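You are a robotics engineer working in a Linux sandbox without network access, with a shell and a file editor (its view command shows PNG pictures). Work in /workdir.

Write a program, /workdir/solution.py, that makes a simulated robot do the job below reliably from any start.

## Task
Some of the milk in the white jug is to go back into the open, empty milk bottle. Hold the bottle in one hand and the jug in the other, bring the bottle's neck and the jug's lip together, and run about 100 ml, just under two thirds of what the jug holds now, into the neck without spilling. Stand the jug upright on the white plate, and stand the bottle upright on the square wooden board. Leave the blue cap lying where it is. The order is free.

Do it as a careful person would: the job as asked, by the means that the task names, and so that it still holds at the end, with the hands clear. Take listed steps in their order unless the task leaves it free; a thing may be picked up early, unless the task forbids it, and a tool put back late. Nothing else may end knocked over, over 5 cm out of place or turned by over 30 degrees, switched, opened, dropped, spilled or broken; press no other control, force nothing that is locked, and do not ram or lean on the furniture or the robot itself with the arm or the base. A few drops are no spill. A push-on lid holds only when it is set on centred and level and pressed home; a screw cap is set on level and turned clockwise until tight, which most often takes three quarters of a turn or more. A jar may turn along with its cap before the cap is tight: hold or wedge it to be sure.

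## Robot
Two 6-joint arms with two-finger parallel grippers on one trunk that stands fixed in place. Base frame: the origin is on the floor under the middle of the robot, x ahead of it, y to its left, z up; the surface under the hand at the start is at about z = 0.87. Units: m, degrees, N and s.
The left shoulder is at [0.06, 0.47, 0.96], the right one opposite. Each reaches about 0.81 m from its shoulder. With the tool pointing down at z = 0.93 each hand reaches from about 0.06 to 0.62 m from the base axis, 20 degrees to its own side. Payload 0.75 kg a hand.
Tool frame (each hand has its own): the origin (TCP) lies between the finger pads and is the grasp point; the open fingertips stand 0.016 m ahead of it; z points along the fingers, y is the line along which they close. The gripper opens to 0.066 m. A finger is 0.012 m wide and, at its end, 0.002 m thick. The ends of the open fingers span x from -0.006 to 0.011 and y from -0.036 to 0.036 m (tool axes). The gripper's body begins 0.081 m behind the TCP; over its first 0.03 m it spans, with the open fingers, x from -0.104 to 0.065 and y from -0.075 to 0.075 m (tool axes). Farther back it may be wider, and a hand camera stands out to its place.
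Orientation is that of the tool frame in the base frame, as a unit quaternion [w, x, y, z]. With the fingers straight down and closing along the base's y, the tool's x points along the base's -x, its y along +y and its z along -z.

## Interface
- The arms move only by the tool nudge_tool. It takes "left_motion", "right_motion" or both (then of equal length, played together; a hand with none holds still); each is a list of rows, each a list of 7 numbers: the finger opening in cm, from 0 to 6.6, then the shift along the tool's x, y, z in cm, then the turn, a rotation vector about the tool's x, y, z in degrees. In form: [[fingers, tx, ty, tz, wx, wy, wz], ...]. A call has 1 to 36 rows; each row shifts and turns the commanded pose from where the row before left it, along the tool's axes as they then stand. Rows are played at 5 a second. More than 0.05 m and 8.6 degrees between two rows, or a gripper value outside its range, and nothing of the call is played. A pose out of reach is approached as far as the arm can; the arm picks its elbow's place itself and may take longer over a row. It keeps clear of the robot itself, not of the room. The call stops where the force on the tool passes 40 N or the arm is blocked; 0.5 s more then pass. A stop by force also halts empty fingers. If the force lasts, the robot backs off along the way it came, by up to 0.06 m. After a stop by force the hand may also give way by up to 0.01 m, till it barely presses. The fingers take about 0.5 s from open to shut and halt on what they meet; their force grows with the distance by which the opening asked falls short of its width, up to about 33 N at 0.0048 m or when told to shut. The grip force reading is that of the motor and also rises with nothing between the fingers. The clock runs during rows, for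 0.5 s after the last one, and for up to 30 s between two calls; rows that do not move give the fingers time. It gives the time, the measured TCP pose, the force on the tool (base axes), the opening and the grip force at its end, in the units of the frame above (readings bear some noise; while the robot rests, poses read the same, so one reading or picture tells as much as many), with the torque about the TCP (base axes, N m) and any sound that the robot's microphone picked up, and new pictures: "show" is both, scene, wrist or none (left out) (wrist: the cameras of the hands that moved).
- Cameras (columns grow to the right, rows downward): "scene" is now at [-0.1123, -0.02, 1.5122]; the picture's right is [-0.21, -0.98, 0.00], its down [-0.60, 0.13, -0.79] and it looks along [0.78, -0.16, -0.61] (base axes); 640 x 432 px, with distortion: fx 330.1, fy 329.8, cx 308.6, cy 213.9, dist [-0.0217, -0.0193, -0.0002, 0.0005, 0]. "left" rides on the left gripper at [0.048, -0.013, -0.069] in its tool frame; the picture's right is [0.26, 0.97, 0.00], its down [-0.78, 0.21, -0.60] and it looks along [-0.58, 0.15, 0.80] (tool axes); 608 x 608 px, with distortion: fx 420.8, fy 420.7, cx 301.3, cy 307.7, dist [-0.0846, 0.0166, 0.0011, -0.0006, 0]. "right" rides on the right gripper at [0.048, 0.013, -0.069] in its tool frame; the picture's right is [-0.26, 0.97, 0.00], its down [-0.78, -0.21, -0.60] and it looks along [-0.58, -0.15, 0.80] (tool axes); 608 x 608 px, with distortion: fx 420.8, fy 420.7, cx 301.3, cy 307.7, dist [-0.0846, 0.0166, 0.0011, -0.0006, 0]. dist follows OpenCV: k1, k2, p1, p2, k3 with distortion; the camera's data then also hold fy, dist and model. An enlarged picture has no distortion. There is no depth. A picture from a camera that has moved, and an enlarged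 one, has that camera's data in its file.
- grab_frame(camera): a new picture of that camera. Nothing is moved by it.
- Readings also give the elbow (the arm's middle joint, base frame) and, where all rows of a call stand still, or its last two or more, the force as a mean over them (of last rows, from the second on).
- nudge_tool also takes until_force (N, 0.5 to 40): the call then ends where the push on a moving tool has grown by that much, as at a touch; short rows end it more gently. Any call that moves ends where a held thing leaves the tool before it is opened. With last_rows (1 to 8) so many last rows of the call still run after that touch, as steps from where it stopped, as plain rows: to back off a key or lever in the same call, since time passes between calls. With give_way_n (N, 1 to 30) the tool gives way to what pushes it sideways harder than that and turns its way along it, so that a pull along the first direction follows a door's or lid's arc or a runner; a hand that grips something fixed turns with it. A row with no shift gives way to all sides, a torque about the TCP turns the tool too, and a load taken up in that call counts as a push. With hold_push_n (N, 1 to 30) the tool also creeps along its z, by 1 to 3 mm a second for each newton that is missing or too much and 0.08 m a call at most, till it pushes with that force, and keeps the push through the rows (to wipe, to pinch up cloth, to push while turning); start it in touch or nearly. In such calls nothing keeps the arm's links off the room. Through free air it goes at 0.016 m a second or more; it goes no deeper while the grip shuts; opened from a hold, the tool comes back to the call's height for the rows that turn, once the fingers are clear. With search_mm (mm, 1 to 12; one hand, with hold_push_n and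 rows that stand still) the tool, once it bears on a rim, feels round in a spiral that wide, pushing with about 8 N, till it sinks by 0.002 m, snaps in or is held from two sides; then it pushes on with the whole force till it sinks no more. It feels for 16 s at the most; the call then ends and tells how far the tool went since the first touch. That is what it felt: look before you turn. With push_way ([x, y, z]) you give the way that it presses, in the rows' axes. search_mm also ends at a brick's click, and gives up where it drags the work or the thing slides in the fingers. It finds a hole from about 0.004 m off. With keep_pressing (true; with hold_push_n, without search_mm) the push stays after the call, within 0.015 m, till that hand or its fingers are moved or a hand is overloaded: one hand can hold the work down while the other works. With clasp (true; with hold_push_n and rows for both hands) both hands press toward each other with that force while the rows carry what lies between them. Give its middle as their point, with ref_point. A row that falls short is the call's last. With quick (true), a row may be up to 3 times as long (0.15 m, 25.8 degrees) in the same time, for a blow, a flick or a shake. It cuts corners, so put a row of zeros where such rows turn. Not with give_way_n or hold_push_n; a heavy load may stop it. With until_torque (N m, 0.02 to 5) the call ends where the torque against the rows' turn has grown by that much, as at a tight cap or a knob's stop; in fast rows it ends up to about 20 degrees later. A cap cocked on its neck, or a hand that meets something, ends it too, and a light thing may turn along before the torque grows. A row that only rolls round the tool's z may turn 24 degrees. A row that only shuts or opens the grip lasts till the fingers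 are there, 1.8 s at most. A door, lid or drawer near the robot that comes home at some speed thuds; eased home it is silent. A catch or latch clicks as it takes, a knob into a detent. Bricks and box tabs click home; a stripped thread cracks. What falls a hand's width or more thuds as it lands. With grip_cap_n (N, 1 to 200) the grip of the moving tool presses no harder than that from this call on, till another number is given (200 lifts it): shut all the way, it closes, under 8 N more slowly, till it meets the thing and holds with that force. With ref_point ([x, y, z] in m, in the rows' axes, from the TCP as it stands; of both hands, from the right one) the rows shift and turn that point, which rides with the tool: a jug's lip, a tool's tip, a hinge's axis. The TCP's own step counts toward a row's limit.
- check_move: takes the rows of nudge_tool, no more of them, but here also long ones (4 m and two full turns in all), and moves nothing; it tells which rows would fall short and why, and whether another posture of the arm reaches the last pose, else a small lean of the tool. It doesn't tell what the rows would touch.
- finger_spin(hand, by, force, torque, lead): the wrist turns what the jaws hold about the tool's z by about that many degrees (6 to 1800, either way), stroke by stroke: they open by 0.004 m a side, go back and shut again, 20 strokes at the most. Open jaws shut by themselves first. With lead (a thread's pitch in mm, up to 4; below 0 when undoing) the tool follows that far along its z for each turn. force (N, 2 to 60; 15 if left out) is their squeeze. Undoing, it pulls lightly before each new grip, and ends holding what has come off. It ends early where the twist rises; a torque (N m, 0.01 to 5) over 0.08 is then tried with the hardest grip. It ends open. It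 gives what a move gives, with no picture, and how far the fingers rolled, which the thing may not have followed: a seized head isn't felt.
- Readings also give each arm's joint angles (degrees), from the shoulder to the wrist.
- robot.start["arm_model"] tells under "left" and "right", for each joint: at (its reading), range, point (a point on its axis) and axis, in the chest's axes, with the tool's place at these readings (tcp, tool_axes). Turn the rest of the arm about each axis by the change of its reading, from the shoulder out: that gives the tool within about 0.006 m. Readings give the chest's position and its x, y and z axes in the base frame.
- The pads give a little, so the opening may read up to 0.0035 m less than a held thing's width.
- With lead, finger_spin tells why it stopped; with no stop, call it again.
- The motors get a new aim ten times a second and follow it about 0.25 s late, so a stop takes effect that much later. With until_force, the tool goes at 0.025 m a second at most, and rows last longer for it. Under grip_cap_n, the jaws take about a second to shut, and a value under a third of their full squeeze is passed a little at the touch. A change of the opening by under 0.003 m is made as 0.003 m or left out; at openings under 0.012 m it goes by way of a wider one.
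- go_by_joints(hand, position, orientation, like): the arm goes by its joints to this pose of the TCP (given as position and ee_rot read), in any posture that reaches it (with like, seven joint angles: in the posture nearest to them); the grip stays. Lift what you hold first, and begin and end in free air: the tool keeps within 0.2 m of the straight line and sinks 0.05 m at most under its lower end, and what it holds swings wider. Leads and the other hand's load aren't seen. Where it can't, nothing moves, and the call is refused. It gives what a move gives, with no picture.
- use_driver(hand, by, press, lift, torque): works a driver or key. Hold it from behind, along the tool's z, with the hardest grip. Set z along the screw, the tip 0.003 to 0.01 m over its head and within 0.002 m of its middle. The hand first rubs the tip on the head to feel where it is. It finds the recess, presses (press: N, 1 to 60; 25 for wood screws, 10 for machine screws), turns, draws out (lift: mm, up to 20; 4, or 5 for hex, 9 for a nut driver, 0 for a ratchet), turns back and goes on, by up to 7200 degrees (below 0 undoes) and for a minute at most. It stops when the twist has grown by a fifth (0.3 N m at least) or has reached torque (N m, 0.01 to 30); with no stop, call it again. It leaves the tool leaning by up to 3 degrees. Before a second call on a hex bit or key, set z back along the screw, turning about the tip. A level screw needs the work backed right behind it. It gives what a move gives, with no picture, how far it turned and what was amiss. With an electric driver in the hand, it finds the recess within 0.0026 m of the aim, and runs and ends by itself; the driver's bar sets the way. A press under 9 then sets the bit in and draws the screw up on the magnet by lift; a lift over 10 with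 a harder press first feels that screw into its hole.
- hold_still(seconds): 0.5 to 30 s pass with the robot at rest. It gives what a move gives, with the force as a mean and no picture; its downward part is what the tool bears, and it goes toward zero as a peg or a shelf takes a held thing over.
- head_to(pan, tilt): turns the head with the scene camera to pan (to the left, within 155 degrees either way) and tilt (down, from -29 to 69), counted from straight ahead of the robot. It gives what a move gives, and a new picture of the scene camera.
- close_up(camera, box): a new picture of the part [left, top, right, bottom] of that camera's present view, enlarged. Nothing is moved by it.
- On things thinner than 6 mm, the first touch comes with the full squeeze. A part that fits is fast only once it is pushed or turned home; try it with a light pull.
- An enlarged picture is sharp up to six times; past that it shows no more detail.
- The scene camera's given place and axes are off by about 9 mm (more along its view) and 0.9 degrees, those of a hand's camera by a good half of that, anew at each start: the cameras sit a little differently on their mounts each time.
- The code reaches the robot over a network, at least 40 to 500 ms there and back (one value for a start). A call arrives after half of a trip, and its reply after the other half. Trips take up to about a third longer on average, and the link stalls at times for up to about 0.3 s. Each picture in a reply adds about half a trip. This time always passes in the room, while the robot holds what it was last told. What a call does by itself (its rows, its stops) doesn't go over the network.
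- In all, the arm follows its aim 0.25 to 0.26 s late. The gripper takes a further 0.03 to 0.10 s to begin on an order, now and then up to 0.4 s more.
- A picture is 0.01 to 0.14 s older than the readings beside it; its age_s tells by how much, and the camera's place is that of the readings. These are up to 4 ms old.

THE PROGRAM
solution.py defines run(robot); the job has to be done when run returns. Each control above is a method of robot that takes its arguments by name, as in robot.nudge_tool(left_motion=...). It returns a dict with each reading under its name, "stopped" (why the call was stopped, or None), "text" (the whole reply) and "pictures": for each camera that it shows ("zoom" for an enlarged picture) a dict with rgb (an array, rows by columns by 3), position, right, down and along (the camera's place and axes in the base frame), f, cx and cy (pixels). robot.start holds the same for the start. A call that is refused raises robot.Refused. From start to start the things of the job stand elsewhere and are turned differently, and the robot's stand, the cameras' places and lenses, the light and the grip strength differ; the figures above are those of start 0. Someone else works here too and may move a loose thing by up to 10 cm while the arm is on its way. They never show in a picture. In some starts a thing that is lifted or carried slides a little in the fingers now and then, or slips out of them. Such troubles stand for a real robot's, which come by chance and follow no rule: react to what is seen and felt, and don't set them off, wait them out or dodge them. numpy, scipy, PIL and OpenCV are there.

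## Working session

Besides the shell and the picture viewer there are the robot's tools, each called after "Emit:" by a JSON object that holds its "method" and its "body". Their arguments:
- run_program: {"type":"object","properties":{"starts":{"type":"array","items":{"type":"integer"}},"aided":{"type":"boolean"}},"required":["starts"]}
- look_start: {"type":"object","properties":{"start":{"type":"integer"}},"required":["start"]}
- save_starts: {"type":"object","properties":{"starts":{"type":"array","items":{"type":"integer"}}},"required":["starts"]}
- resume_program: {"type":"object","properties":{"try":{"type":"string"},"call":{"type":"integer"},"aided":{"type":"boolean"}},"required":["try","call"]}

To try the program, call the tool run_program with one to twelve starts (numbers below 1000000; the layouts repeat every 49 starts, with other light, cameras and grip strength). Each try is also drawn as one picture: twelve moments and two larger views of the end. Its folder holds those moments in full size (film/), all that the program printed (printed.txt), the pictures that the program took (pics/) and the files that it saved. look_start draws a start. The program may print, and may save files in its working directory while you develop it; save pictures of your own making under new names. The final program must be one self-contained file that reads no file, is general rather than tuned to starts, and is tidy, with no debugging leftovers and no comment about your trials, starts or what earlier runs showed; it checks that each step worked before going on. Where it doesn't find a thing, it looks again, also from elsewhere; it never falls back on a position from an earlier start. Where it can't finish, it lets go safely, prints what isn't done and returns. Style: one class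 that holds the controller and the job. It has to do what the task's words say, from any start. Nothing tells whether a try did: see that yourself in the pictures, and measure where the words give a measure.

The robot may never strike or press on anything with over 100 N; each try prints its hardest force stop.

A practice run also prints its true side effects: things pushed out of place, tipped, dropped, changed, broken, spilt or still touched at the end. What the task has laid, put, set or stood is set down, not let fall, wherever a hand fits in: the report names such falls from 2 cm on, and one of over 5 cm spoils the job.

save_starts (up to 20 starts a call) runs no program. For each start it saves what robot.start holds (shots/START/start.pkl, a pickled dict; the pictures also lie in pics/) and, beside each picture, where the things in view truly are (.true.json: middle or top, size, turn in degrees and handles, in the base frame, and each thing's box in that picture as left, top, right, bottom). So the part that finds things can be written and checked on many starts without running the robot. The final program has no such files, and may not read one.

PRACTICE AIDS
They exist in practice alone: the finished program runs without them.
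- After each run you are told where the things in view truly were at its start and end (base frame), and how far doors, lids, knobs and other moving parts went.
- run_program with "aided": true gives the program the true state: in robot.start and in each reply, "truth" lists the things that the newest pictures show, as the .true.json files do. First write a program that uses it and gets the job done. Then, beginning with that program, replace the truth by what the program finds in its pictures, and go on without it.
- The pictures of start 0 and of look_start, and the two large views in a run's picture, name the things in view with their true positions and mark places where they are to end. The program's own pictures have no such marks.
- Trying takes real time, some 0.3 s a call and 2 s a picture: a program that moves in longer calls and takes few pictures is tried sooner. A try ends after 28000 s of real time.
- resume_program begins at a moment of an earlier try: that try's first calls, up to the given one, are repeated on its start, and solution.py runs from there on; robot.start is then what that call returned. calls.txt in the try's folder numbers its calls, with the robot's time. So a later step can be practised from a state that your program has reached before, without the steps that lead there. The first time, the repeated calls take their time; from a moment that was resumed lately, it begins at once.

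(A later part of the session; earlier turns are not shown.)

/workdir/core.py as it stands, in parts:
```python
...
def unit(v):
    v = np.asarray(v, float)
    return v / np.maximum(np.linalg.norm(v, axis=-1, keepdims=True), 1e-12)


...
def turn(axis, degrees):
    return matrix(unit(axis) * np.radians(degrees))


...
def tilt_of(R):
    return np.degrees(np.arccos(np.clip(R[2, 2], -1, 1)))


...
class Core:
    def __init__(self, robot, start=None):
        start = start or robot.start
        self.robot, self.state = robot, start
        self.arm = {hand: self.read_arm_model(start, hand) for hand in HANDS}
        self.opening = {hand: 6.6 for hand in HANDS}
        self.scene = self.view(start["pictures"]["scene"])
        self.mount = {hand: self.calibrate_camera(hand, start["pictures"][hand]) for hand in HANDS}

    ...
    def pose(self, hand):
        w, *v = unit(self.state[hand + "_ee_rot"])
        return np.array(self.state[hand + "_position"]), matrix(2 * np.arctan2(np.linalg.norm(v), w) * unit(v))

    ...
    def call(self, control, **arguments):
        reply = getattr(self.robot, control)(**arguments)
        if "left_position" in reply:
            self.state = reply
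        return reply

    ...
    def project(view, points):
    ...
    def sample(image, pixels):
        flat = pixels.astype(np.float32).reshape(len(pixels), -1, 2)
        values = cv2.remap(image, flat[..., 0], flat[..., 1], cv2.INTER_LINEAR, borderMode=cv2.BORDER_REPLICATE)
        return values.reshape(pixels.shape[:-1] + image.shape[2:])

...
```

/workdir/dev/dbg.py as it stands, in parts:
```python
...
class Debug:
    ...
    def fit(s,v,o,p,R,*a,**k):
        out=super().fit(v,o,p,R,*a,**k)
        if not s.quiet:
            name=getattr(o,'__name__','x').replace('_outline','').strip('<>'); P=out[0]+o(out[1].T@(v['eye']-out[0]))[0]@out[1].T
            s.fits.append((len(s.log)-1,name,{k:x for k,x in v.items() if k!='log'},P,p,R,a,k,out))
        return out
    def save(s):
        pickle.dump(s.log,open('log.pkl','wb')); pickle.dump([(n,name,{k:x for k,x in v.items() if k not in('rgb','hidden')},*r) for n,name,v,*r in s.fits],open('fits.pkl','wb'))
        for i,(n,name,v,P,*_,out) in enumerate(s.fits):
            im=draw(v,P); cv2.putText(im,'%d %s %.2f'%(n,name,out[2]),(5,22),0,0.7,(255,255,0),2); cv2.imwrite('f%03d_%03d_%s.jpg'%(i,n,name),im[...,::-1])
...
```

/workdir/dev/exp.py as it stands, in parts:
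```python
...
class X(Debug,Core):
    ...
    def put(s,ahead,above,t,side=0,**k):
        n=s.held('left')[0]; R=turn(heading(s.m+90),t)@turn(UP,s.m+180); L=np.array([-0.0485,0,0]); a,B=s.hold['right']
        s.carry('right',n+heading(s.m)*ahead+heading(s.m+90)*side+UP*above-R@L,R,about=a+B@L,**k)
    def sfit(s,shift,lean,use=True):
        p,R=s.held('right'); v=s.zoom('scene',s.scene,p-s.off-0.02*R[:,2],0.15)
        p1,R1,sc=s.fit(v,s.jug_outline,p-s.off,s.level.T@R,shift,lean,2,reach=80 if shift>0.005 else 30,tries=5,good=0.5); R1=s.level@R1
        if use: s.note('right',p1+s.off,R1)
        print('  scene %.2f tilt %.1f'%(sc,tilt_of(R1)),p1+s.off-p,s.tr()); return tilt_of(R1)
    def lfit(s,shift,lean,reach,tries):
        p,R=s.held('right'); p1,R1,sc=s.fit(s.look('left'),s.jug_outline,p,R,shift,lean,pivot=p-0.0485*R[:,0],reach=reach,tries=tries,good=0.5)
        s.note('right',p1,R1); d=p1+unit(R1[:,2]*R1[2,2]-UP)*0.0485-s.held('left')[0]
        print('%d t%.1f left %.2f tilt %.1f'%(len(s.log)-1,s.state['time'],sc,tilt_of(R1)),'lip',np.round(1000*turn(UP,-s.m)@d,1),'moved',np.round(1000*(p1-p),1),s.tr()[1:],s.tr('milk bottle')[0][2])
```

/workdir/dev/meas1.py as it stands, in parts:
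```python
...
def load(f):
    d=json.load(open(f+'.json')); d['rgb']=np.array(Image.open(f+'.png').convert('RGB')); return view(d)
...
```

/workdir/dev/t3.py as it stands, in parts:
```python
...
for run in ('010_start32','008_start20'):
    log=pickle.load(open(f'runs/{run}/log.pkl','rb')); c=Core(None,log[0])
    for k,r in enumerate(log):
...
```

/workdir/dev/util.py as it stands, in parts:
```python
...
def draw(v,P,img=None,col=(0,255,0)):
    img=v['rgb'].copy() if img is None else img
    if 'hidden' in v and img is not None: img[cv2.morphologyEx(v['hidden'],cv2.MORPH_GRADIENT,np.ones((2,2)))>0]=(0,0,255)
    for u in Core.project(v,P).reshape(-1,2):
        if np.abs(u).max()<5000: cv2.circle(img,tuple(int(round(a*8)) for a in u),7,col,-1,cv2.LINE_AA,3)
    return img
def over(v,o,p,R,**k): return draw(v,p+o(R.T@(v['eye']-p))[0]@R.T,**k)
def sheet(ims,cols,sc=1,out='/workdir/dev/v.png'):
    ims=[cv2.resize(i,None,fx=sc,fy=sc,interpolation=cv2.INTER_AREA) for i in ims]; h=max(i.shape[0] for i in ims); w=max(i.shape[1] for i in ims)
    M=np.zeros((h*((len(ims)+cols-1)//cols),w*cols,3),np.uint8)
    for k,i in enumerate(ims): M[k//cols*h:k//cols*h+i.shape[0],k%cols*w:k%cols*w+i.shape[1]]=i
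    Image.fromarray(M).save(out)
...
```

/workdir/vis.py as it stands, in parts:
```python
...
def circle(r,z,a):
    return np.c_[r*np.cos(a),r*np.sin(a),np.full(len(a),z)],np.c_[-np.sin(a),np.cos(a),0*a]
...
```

View /workdir/dev/v.png

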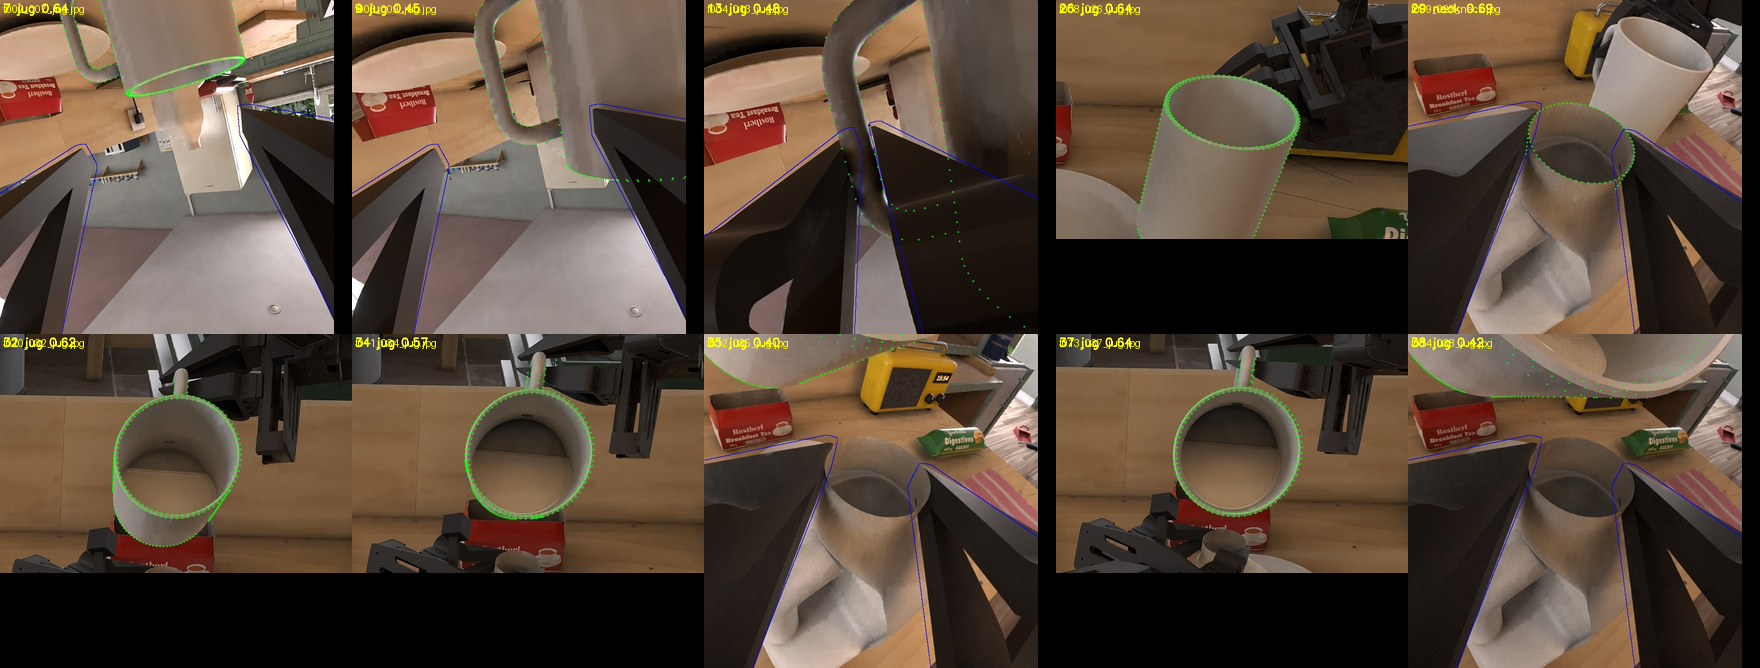

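```bash
cd /workdir && cat >> dev/exp.py <<'E'
def resumed(robot,f='/workdir/dev/state.pkl'):
    x=X.__new__(X); x.__dict__.update(pickle.load(open(f,'rb'))); x.robot=robot; x.log=[robot.start]; x.fits=[]
    x.call('hold_still',seconds=0.5); return x
def trial(x,ahead,h0,step,end=80,pace=0.5,start=68,wait=0):
    H=lambda t:h0+(0.0183+ahead)/np.tan(np.radians(t))+0.0015
    for t in (63,65.5,start): x.put(ahead,H(t)+(0.002 if t<start else 0),t,step=0.004,angle=0.7); x.lfit(0.002,1,40,3)
    for t in np.arange(start+step,end+0.01,step):
        x.put(ahead,H(t),t,angle=pace)
        if wait: x.call('hold_still',seconds=wait)
        x.lfit(0.001,0.4,20,1)
    x.sfit(0.004,1,False); x.call('hold_still',seconds=3); x.lfit(0.001,0.4,20,1); x.sfit(0.004,1,False)
    x.put(ahead,H(end-4)+0.001,end-4,angle=2); x.call('hold_still',seconds=1); x.lfit(0.001,0.4,20,1)
    x.put(0,0.027,60,step=0.005,angle=2); x.call('hold_still',seconds=2); x.lfit(0.002,1,40,3); x.sfit(0.004,1,False)
E
cat > solution.py <<'E'
import sys; sys.path.insert(0,'/workdir/dev')
from exp import *
def run(robot):
    x=resumed(robot)
    try: trial(x,0.004,0.005,1.0)
    finally: x.save()
E
cat > dev/pv.py <<'E'
from util import *
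d=sys.argv[1] if len(sys.argv)>1 else sorted(glob.glob('/workdir/runs/*'))[-1]
log=pickle.load(open(d+'/log.pkl','rb')); ims=[]
for k,r in enumerate(log):
    if k and 'left' in r.get('pictures',{}):
        im=r['pictures']['left']['rgb'][70:400,130:480].copy(); cv2.putText(im,str(k),(5,22),0,0.7,(255,255,0),2); ims.append(im)
n=int(sys.argv[2]) if len(sys.argv)>2 else 15
ims=[ims[i] for i in np.unique(np.linspace(min(3,len(ims)-1),len(ims)-1,n).round().astype(int))]
sheet(ims,5,0.9)
E
```

```text
(no output)
```

Emit:
{"method": "resume_program", "body": {"try": "016_start32", "call": 38, "aided": true}}

```text
start 32: the program ran to its end; ended at 75 s after 42 calls; force stops 0; side effects: water jug tipped; milk is still touched; water jug is still touched; picture: runs/017_start32/film.png
truly, at the start (base frame, m): milk bottle middle [0.521, 0.035, 0.991], turned 108.0 degrees; plastic water jug middle [0.395, -0.258, 0.935], turned -27.0 degrees; side plate middle [0.607, -0.196, 0.88], turned -82.0 degrees; veneered panel middle [0.359, 0.229, 0.879], turned 120.0 degrees; dish cloth middle [0.382, -0.568, 0.871], its own corners [[0.476, -0.667, 0.871], [0.482, -0.479, 0.871], [0.294, -0.472, 0.871], [0.288, -0.66, 0.871]], 100% lying open; sandwich press switch middle [0.529, 0.39, 0.898], turned to -7.0 degrees (shut -7.0, open 7.0); packet of digestives middle [0.569, -0.58, 0.903], turned -100.0 degrees; sandwich press plate middle [0.643, 0.5, 0.963], turned to -0.0 degrees (shut 0.0, open 100.0); sandwich press middle [0.666, 0.5, 0.904], turned -90.0 degrees
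truly, at the end (base frame, m): milk bottle middle [0.392, -0.099, 1.022], turned 91.0 degrees; plastic water jug middle [0.484, -0.111, 1.188], turned -9.0 degrees; side plate middle [0.607, -0.196, 0.88], turned -82.0 degrees; veneered panel middle [0.359, 0.229, 0.879], turned 120.0 degrees; lid middle [0.32, -0.07, 0.877], turned 90.0 degrees; tea box middle [0.77, -0.157, 0.909], turned -90.0 degrees
truly, parts that move: sandwich press switch turns from -7 (shut) to 7 (open) degrees: -7 at the start, -7 to -7 on the way, -7 at the end; sandwich press plate turns from 0 (shut) to 100 (open) degrees: -0 at the start, -0 to -0 on the way, -0 at the end; radio volume knob turns from 0 (shut) to 270 (open) degrees: 0 at the start, 0 to 0 on the way, 0 at the end
3 t46.1 left 0.54 tilt 63.2 lip [12.7  2.6 25.4] moved [-7.7  0.7  4. ] (-10.0, 63) 1.023
5 t47.7 left 0.47 tilt 65.2 lip [ 4.3  0.3 20.4] moved [-0.7 -0.1  0.7] (-10.0, 66) 1.023
7 t49.3 left 0.51 tilt 67.6 lip [ 3.  -0.5 14. ] moved [-0.3  0.4 -0.2] (-10.0, 68) 1.023
9 t50.6 left 0.52 tilt 69.0 lip [ 3.7  0.2 14.9] moved [-0.4 -0.   0.1] (-10.0, 70) 1.023
11 t51.7 left 0.50 tilt 70.1 lip [ 5.2  0.1 16. ] moved [ 0.2 -0.   0. ] (-11.0, 71) 1.023
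13 t52.8 left 0.46 tilt 70.8 lip [ 5.1  0.9 13.2] moved [-0.2  0.2  0. ] (-10.0, 71) 1.023
15 t54.0 left 0.42 tilt 72.0 lip [ 4.6 -1.8 12.8] moved [-0.2  0.6  0.3] (-12.0, 72) 1.023
17 t55.1 left 0.43 tilt 72.6 lip [ 4.4 -0.4 13.8] moved [ 0.1 -0.1  0. ] (-11.0, 73) 1.023
19 t56.4 left 0.38 tilt 74.4 lip [ 5.2 -0.4 13.1] moved [-0.5  0.2  0.2] (-12.0, 75) 1.023
21 t57.5 left 0.39 tilt 75.1 lip [ 3.6 -0.1 13. ] moved [-0.   0.1  0.3] (-13.0, 76) 1.023
23 t58.7 left 0.42 tilt 75.9 lip [ 3.6  0.5 13.7] moved [ 0.  -0.   0.2] (-14.0, 76) 1.023
25 t60.0 left 0.39 tilt 76.9 lip [ 5.2  0.4 12.9] moved [-0.2 -0.1  0. ] (-14.0, 77) 1.023
27 t61.3 left 0.41 tilt 78.5 lip [ 4.2 -0.5 11.3] moved [-0.3  0.4  0.2] (-15.0, 79) 1.023
29 t62.4 left 0.43 tilt 79.1 lip [ 3.7  0.6 11.4] moved [-0.6  0.3  0.2] (-16.0, 79) 1.023
31 t63.5 left 0.38 tilt 80.1 lip [ 4.   0.2 10.4] moved [-0.2  0.   0.1] (-17.0, 80) 1.023
  scene 0.51 tilt 80.6 [ 0.0019 -0.003  -0.0002] ([0.463, -0.106, 1.206], -17.0, 80)
34 t67.3 left 0.44 tilt 80.0 lip [ 5.   0.5 10.6] moved [0.2 0.  0.3] (-17.0, 80) 1.023
  scene 0.53 tilt 80.5 [ 0.0019 -0.003  -0.0002] ([0.462, -0.106, 1.206], -17.0, 80)
38 t70.3 left 0.48 tilt 75.7 lip [ 5.8  1.9 12.1] moved [ 0.3 -0.6 -0.1] (-12.0, 76) 1.022
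41 t75.1 left 0.55 tilt 59.2 lip [-1.6 -1.2 24.5] moved [ 2.  -0.7 -2. ] (-9.0, 59) 1.022
  scene 0.66 tilt 59.2 [ 0.0034 -0.0034 -0.001 ] ([0.484, -0.111, 1.188], -9.0, 59)
```

```bash
cd /workdir; python3 dev/pv.py
```

```text
(no output)
```

View /workdir/dev/v.png

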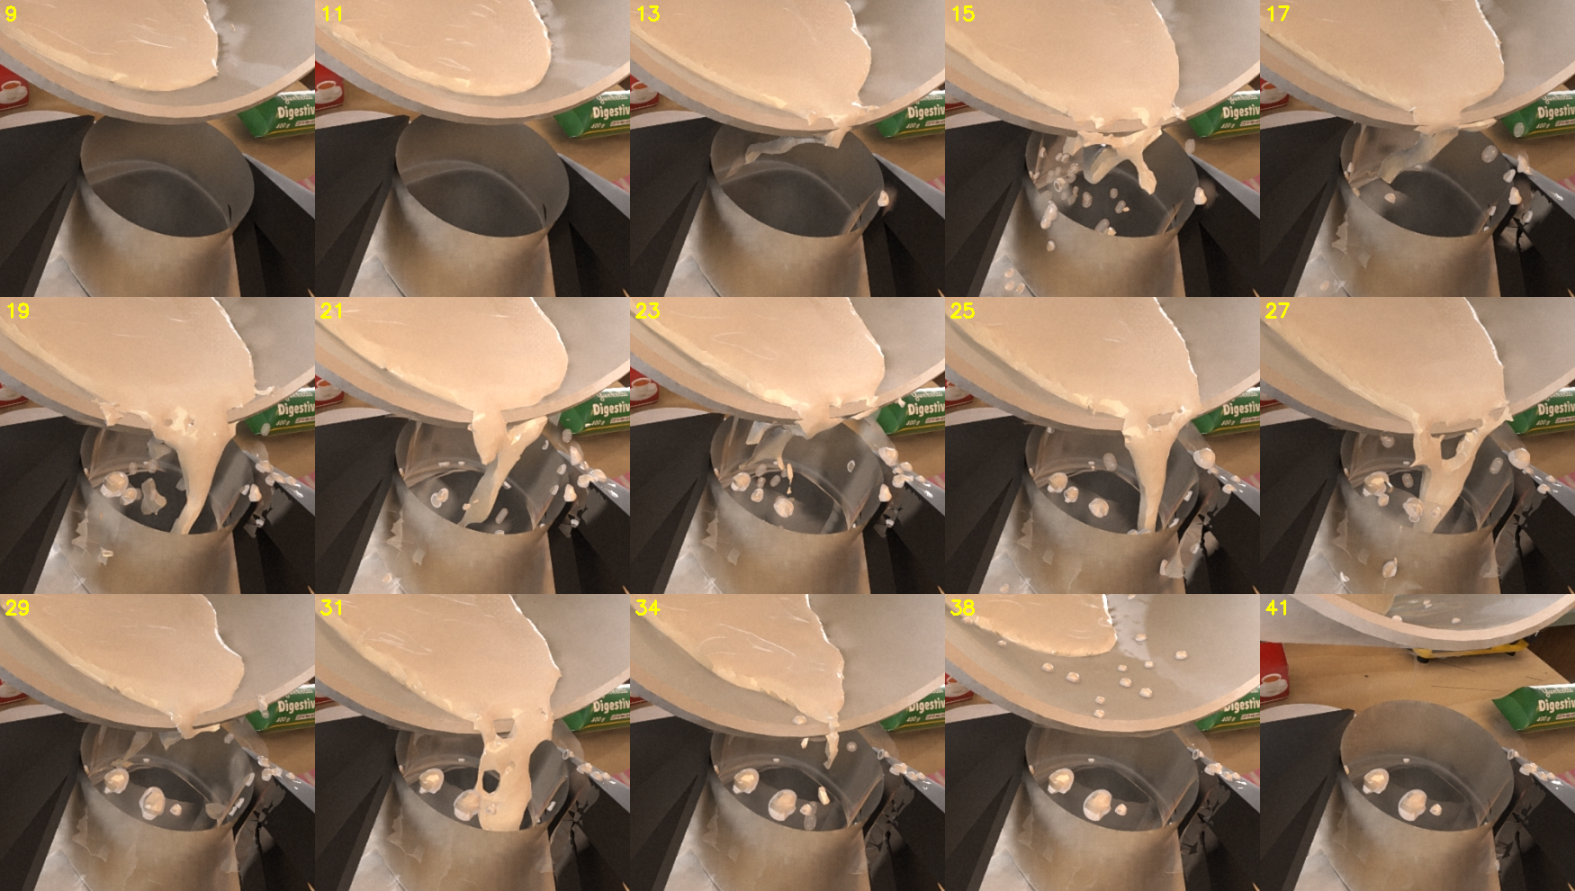

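```bash
cd /workdir
ls runs/017_start32/film runs/016_start32/pics; python3 - <<'E'
import sys; sys.path.insert(0,'dev')
from util import *
a=pickle.load(open('runs/016_start32/log.pkl','rb')); b=pickle.load(open('runs/017_start32/log.pkl','rb'))
z=lambda L:[r['pictures']['zoom']['rgb'] for r in L if 'zoom' in r.get('pictures',{})]
A,B=z(a),z(b); f=np.array(Image.open(sorted(glob.glob('runs/017_start32/film/*'))[-1]).convert('RGB')); print(f.shape)
l=[r['pictures']['left']['rgb'] for r in b if 'left' in r.get('pictures',{})][-1]
sheet([A[2],A[-3],A[-1],B[1],B[2],l],3,1)
E
```

```text
runs/016_start32/pics:
000_left.json
000_left.png
000_right.json
000_right.png
000_scene.json
000_scene.png
001_zoom.json
001_zoom.png
002_zoom.json
002_zoom.png
004_right.json
004_right.png
005_zoom.json
005_zoom.png
008_right.json
008_right.png
010_right.json
010_right.png
015_right.json
015_right.png
020_left.json
020_left.png
022_left.json
022_left.png
026_left.json
026_left.png
030_zoom.json
030_zoom.png
034_left.json
034_left.png
038_zoom.json
038_zoom.png
040_zoom.json
040_zoom.png
041_left.json
041_left.png
043_zoom.json
043_zoom.png
044_left.json
044_left.png

runs/017_start32/film:
00_0s.png
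01_6s.png
02_12s.png
03_26s.png
04_33s.png
05_38s.png
06_44s.png
07_51s.png
08_56s.png
09_67s.png
10_73s.png
11_75s.png
(400, 640, 3)
```

View /workdir/dev/v.png

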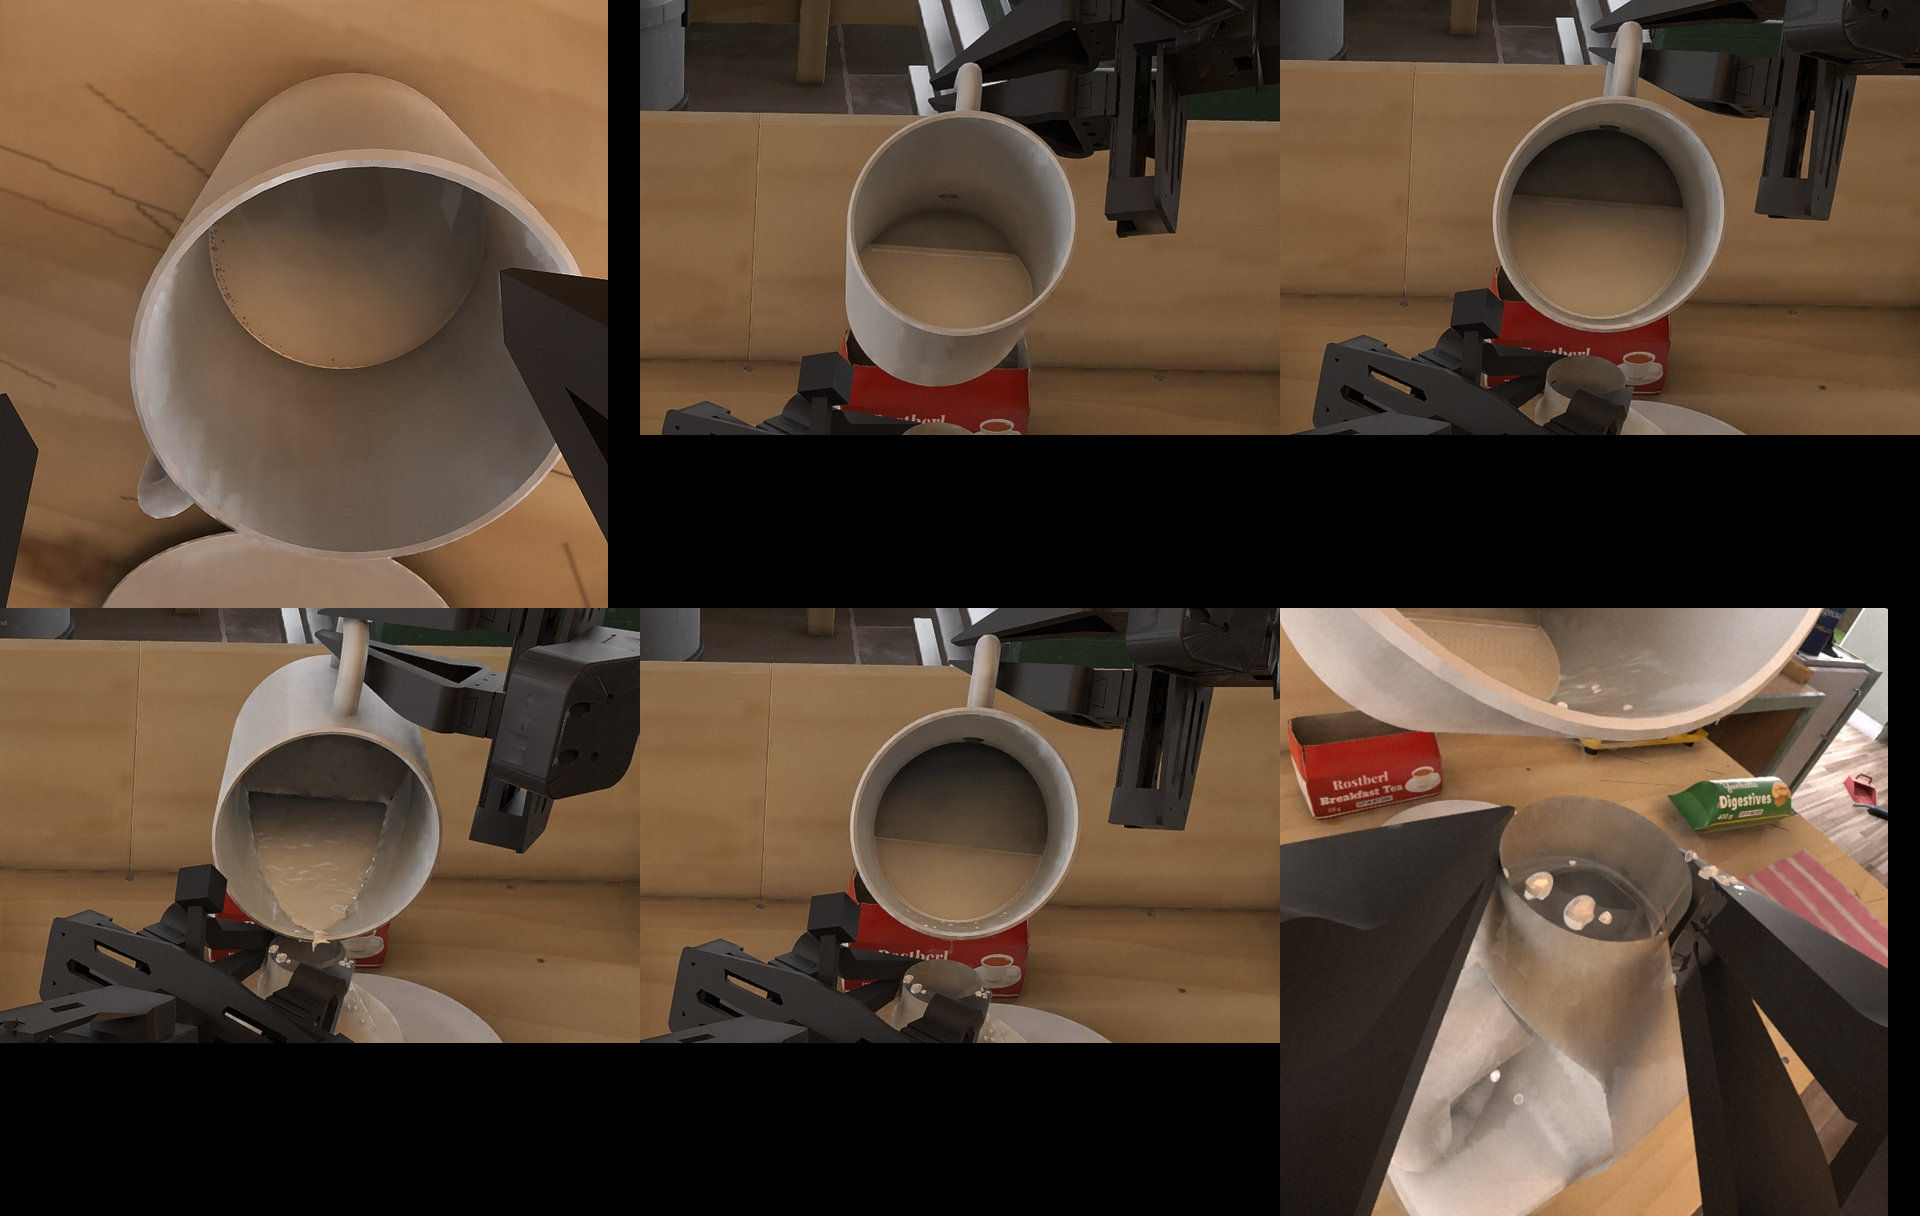

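```bash
cd /workdir && cat > dev/t4.py <<'E'
from exp import *
S=pickle.load(open('dev/state.pkl','rb')); c=Core.__new__(Core); ims=[]
for run in ('016_start32','017_start32'):
    log=pickle.load(open(f'runs/{run}/log.pkl','rb')); F=pickle.load(open(f'runs/{run}/fits.pkl','rb')); last=None
    for n,name,v,P,p,R,a,k,out in F:
        if 'zoom' in log[n]['pictures'] and n>33:
            v=dict(v,rgb=log[n]['pictures']['zoom']['rgb']); v['log']=np.log(v['rgb']+6.0).astype(np.float32)
            c.state=[r for r in log[:n] if 'left_position' in r][-1]; pl,Rl=c.pose('left'); nl=pl+Rl@S['hold']['left'][0]
            u=unit(nl-v['eye'])
            ns,Rn,sc=c.fit(v,c.neck_outline,nl-S['off'],np.eye(3),0.002,0.5,reach=20,tries=6)
            jp,Rj,_=out; up=S['level'].T@UP; lip=jp+unit(Rj[:,2]*(Rj[:,2]@up)-up)*0.0485
            print(run,n,'neck',1000*(ns+S['off']-nl),'%.2f'%sc,'lip-neck scene',np.round(1000*turn(UP,-172)@S['level']@(lip-ns),1),'using left neck',np.round(1000*turn(UP,-172)@S['level']@(lip-nl+S['off']),1))
            im=over(v,c.neck_outline,ns,Rn); im=draw(v,np.array([lip,ns]),im,(255,0,0)); x,y=c.project(v,ns).astype(int); im=np.pad(im,((0,100),(0,0),(0,0))); ims.append(cv2.resize(im[y-90:y+40,x-80:x+80],None,fx=3,fy=3))
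sheet(ims,3)
E
python3 dev/t4.py
```

```text
016_start32 34 neck [ 0.1052 -2.8185  1.5081] 0.59 lip-neck scene [-15.5  -2.1  34. ] using left neck [-16.    0.7  35.5]
016_start32 37 neck [ 0.0872 -2.827   1.4804] 0.55 lip-neck scene [ 3.4 -1.3 29.3] using left neck [ 2.9  1.5 30.8]
017_start32 35 neck [-0.0515 -2.8962  1.3511] 0.43 lip-neck scene [2.3 0.2 9. ] using left neck [ 1.9  3.1 10.3]
017_start32 42 neck [ 0.0393 -2.756   1.5325] 0.49 lip-neck scene [-5.3 -1.2 21.8] using left neck [-5.7  1.6 23.4]
```

View /workdir/dev/v.png

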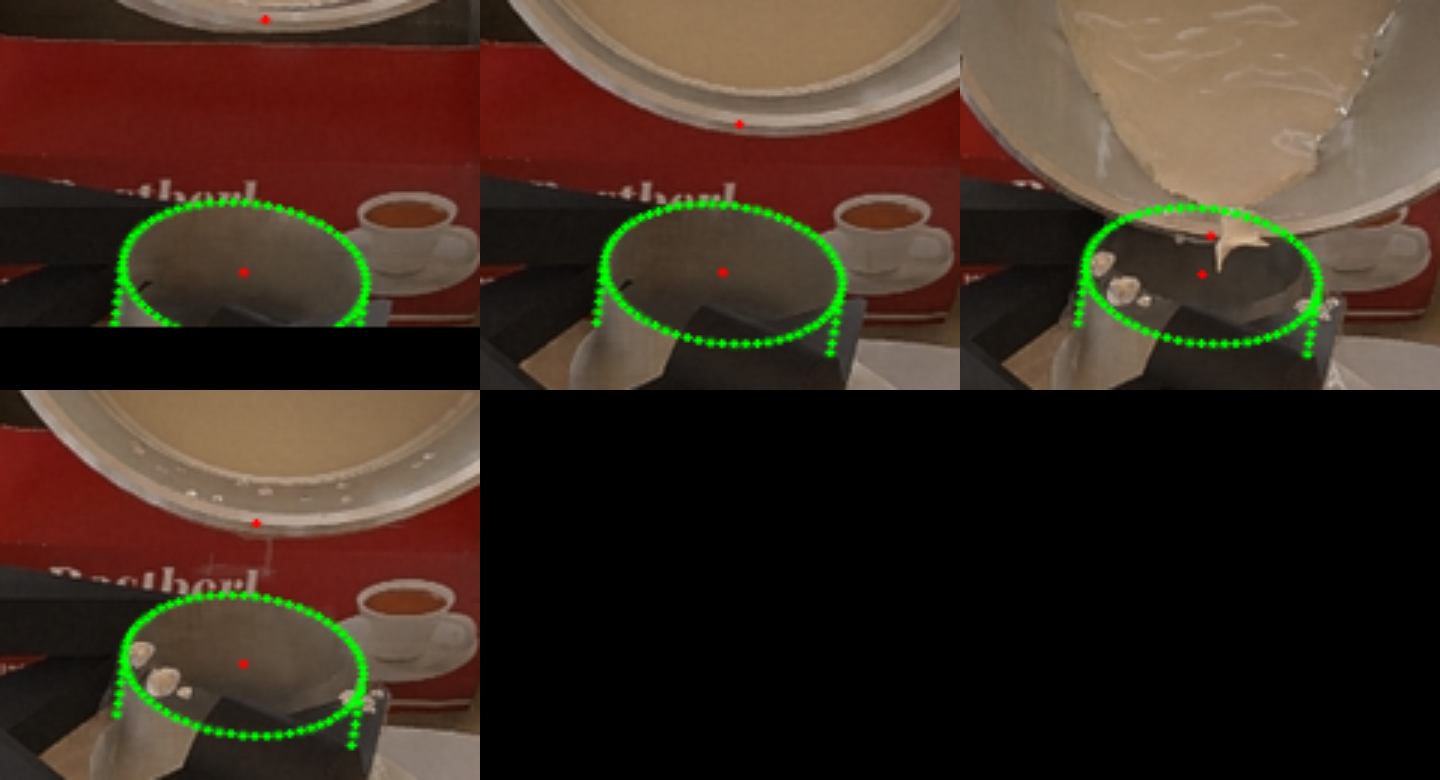

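```bash
cd /workdir && cat > dev/t5.py <<'E'
from exp import *
S=pickle.load(open('dev/state.pkl','rb')); c=Core.__new__(Core); ims=[]
def unproject(v,p,R,z,n=400,half=0.055):
    g=np.linspace(half,-half,n); X,Y=np.meshgrid(g,g,indexing='ij'); P=p+np.stack([X,Y,z+0*X],-1)@R.T
    return c.sample(v['rgb'],c.project(v,P))
for run in ('016_start32','017_start32'):
    log=pickle.load(open(f'runs/{run}/log.pkl','rb')); F=pickle.load(open(f'runs/{run}/fits.pkl','rb'))
    for n,name,v,P,p,R,a,k,out in F:
        if 'zoom' in log[n]['pictures'] and n>31:
            v=dict(v,rgb=log[n]['pictures']['zoom']['rgb']); v['log']=np.log(v['rgb']+6.0).astype(np.float32); jp,Rj,_=out
            im=unproject(v,jp,Rj,-0.126); im=np.clip(im*1.8,0,255).astype(np.uint8); cv2.circle(im,(200,200),int(0.045/0.055*200),(0,255,0),1)
            cv2.putText(im,'%d %.1f'%(n,tilt_of(S['level']@Rj)),(5,22),0,0.7,(255,255,0),2); ims.append(im)
sheet(ims,3,1.4)
E
python3 dev/t5.py
```

```text
(no output)
```

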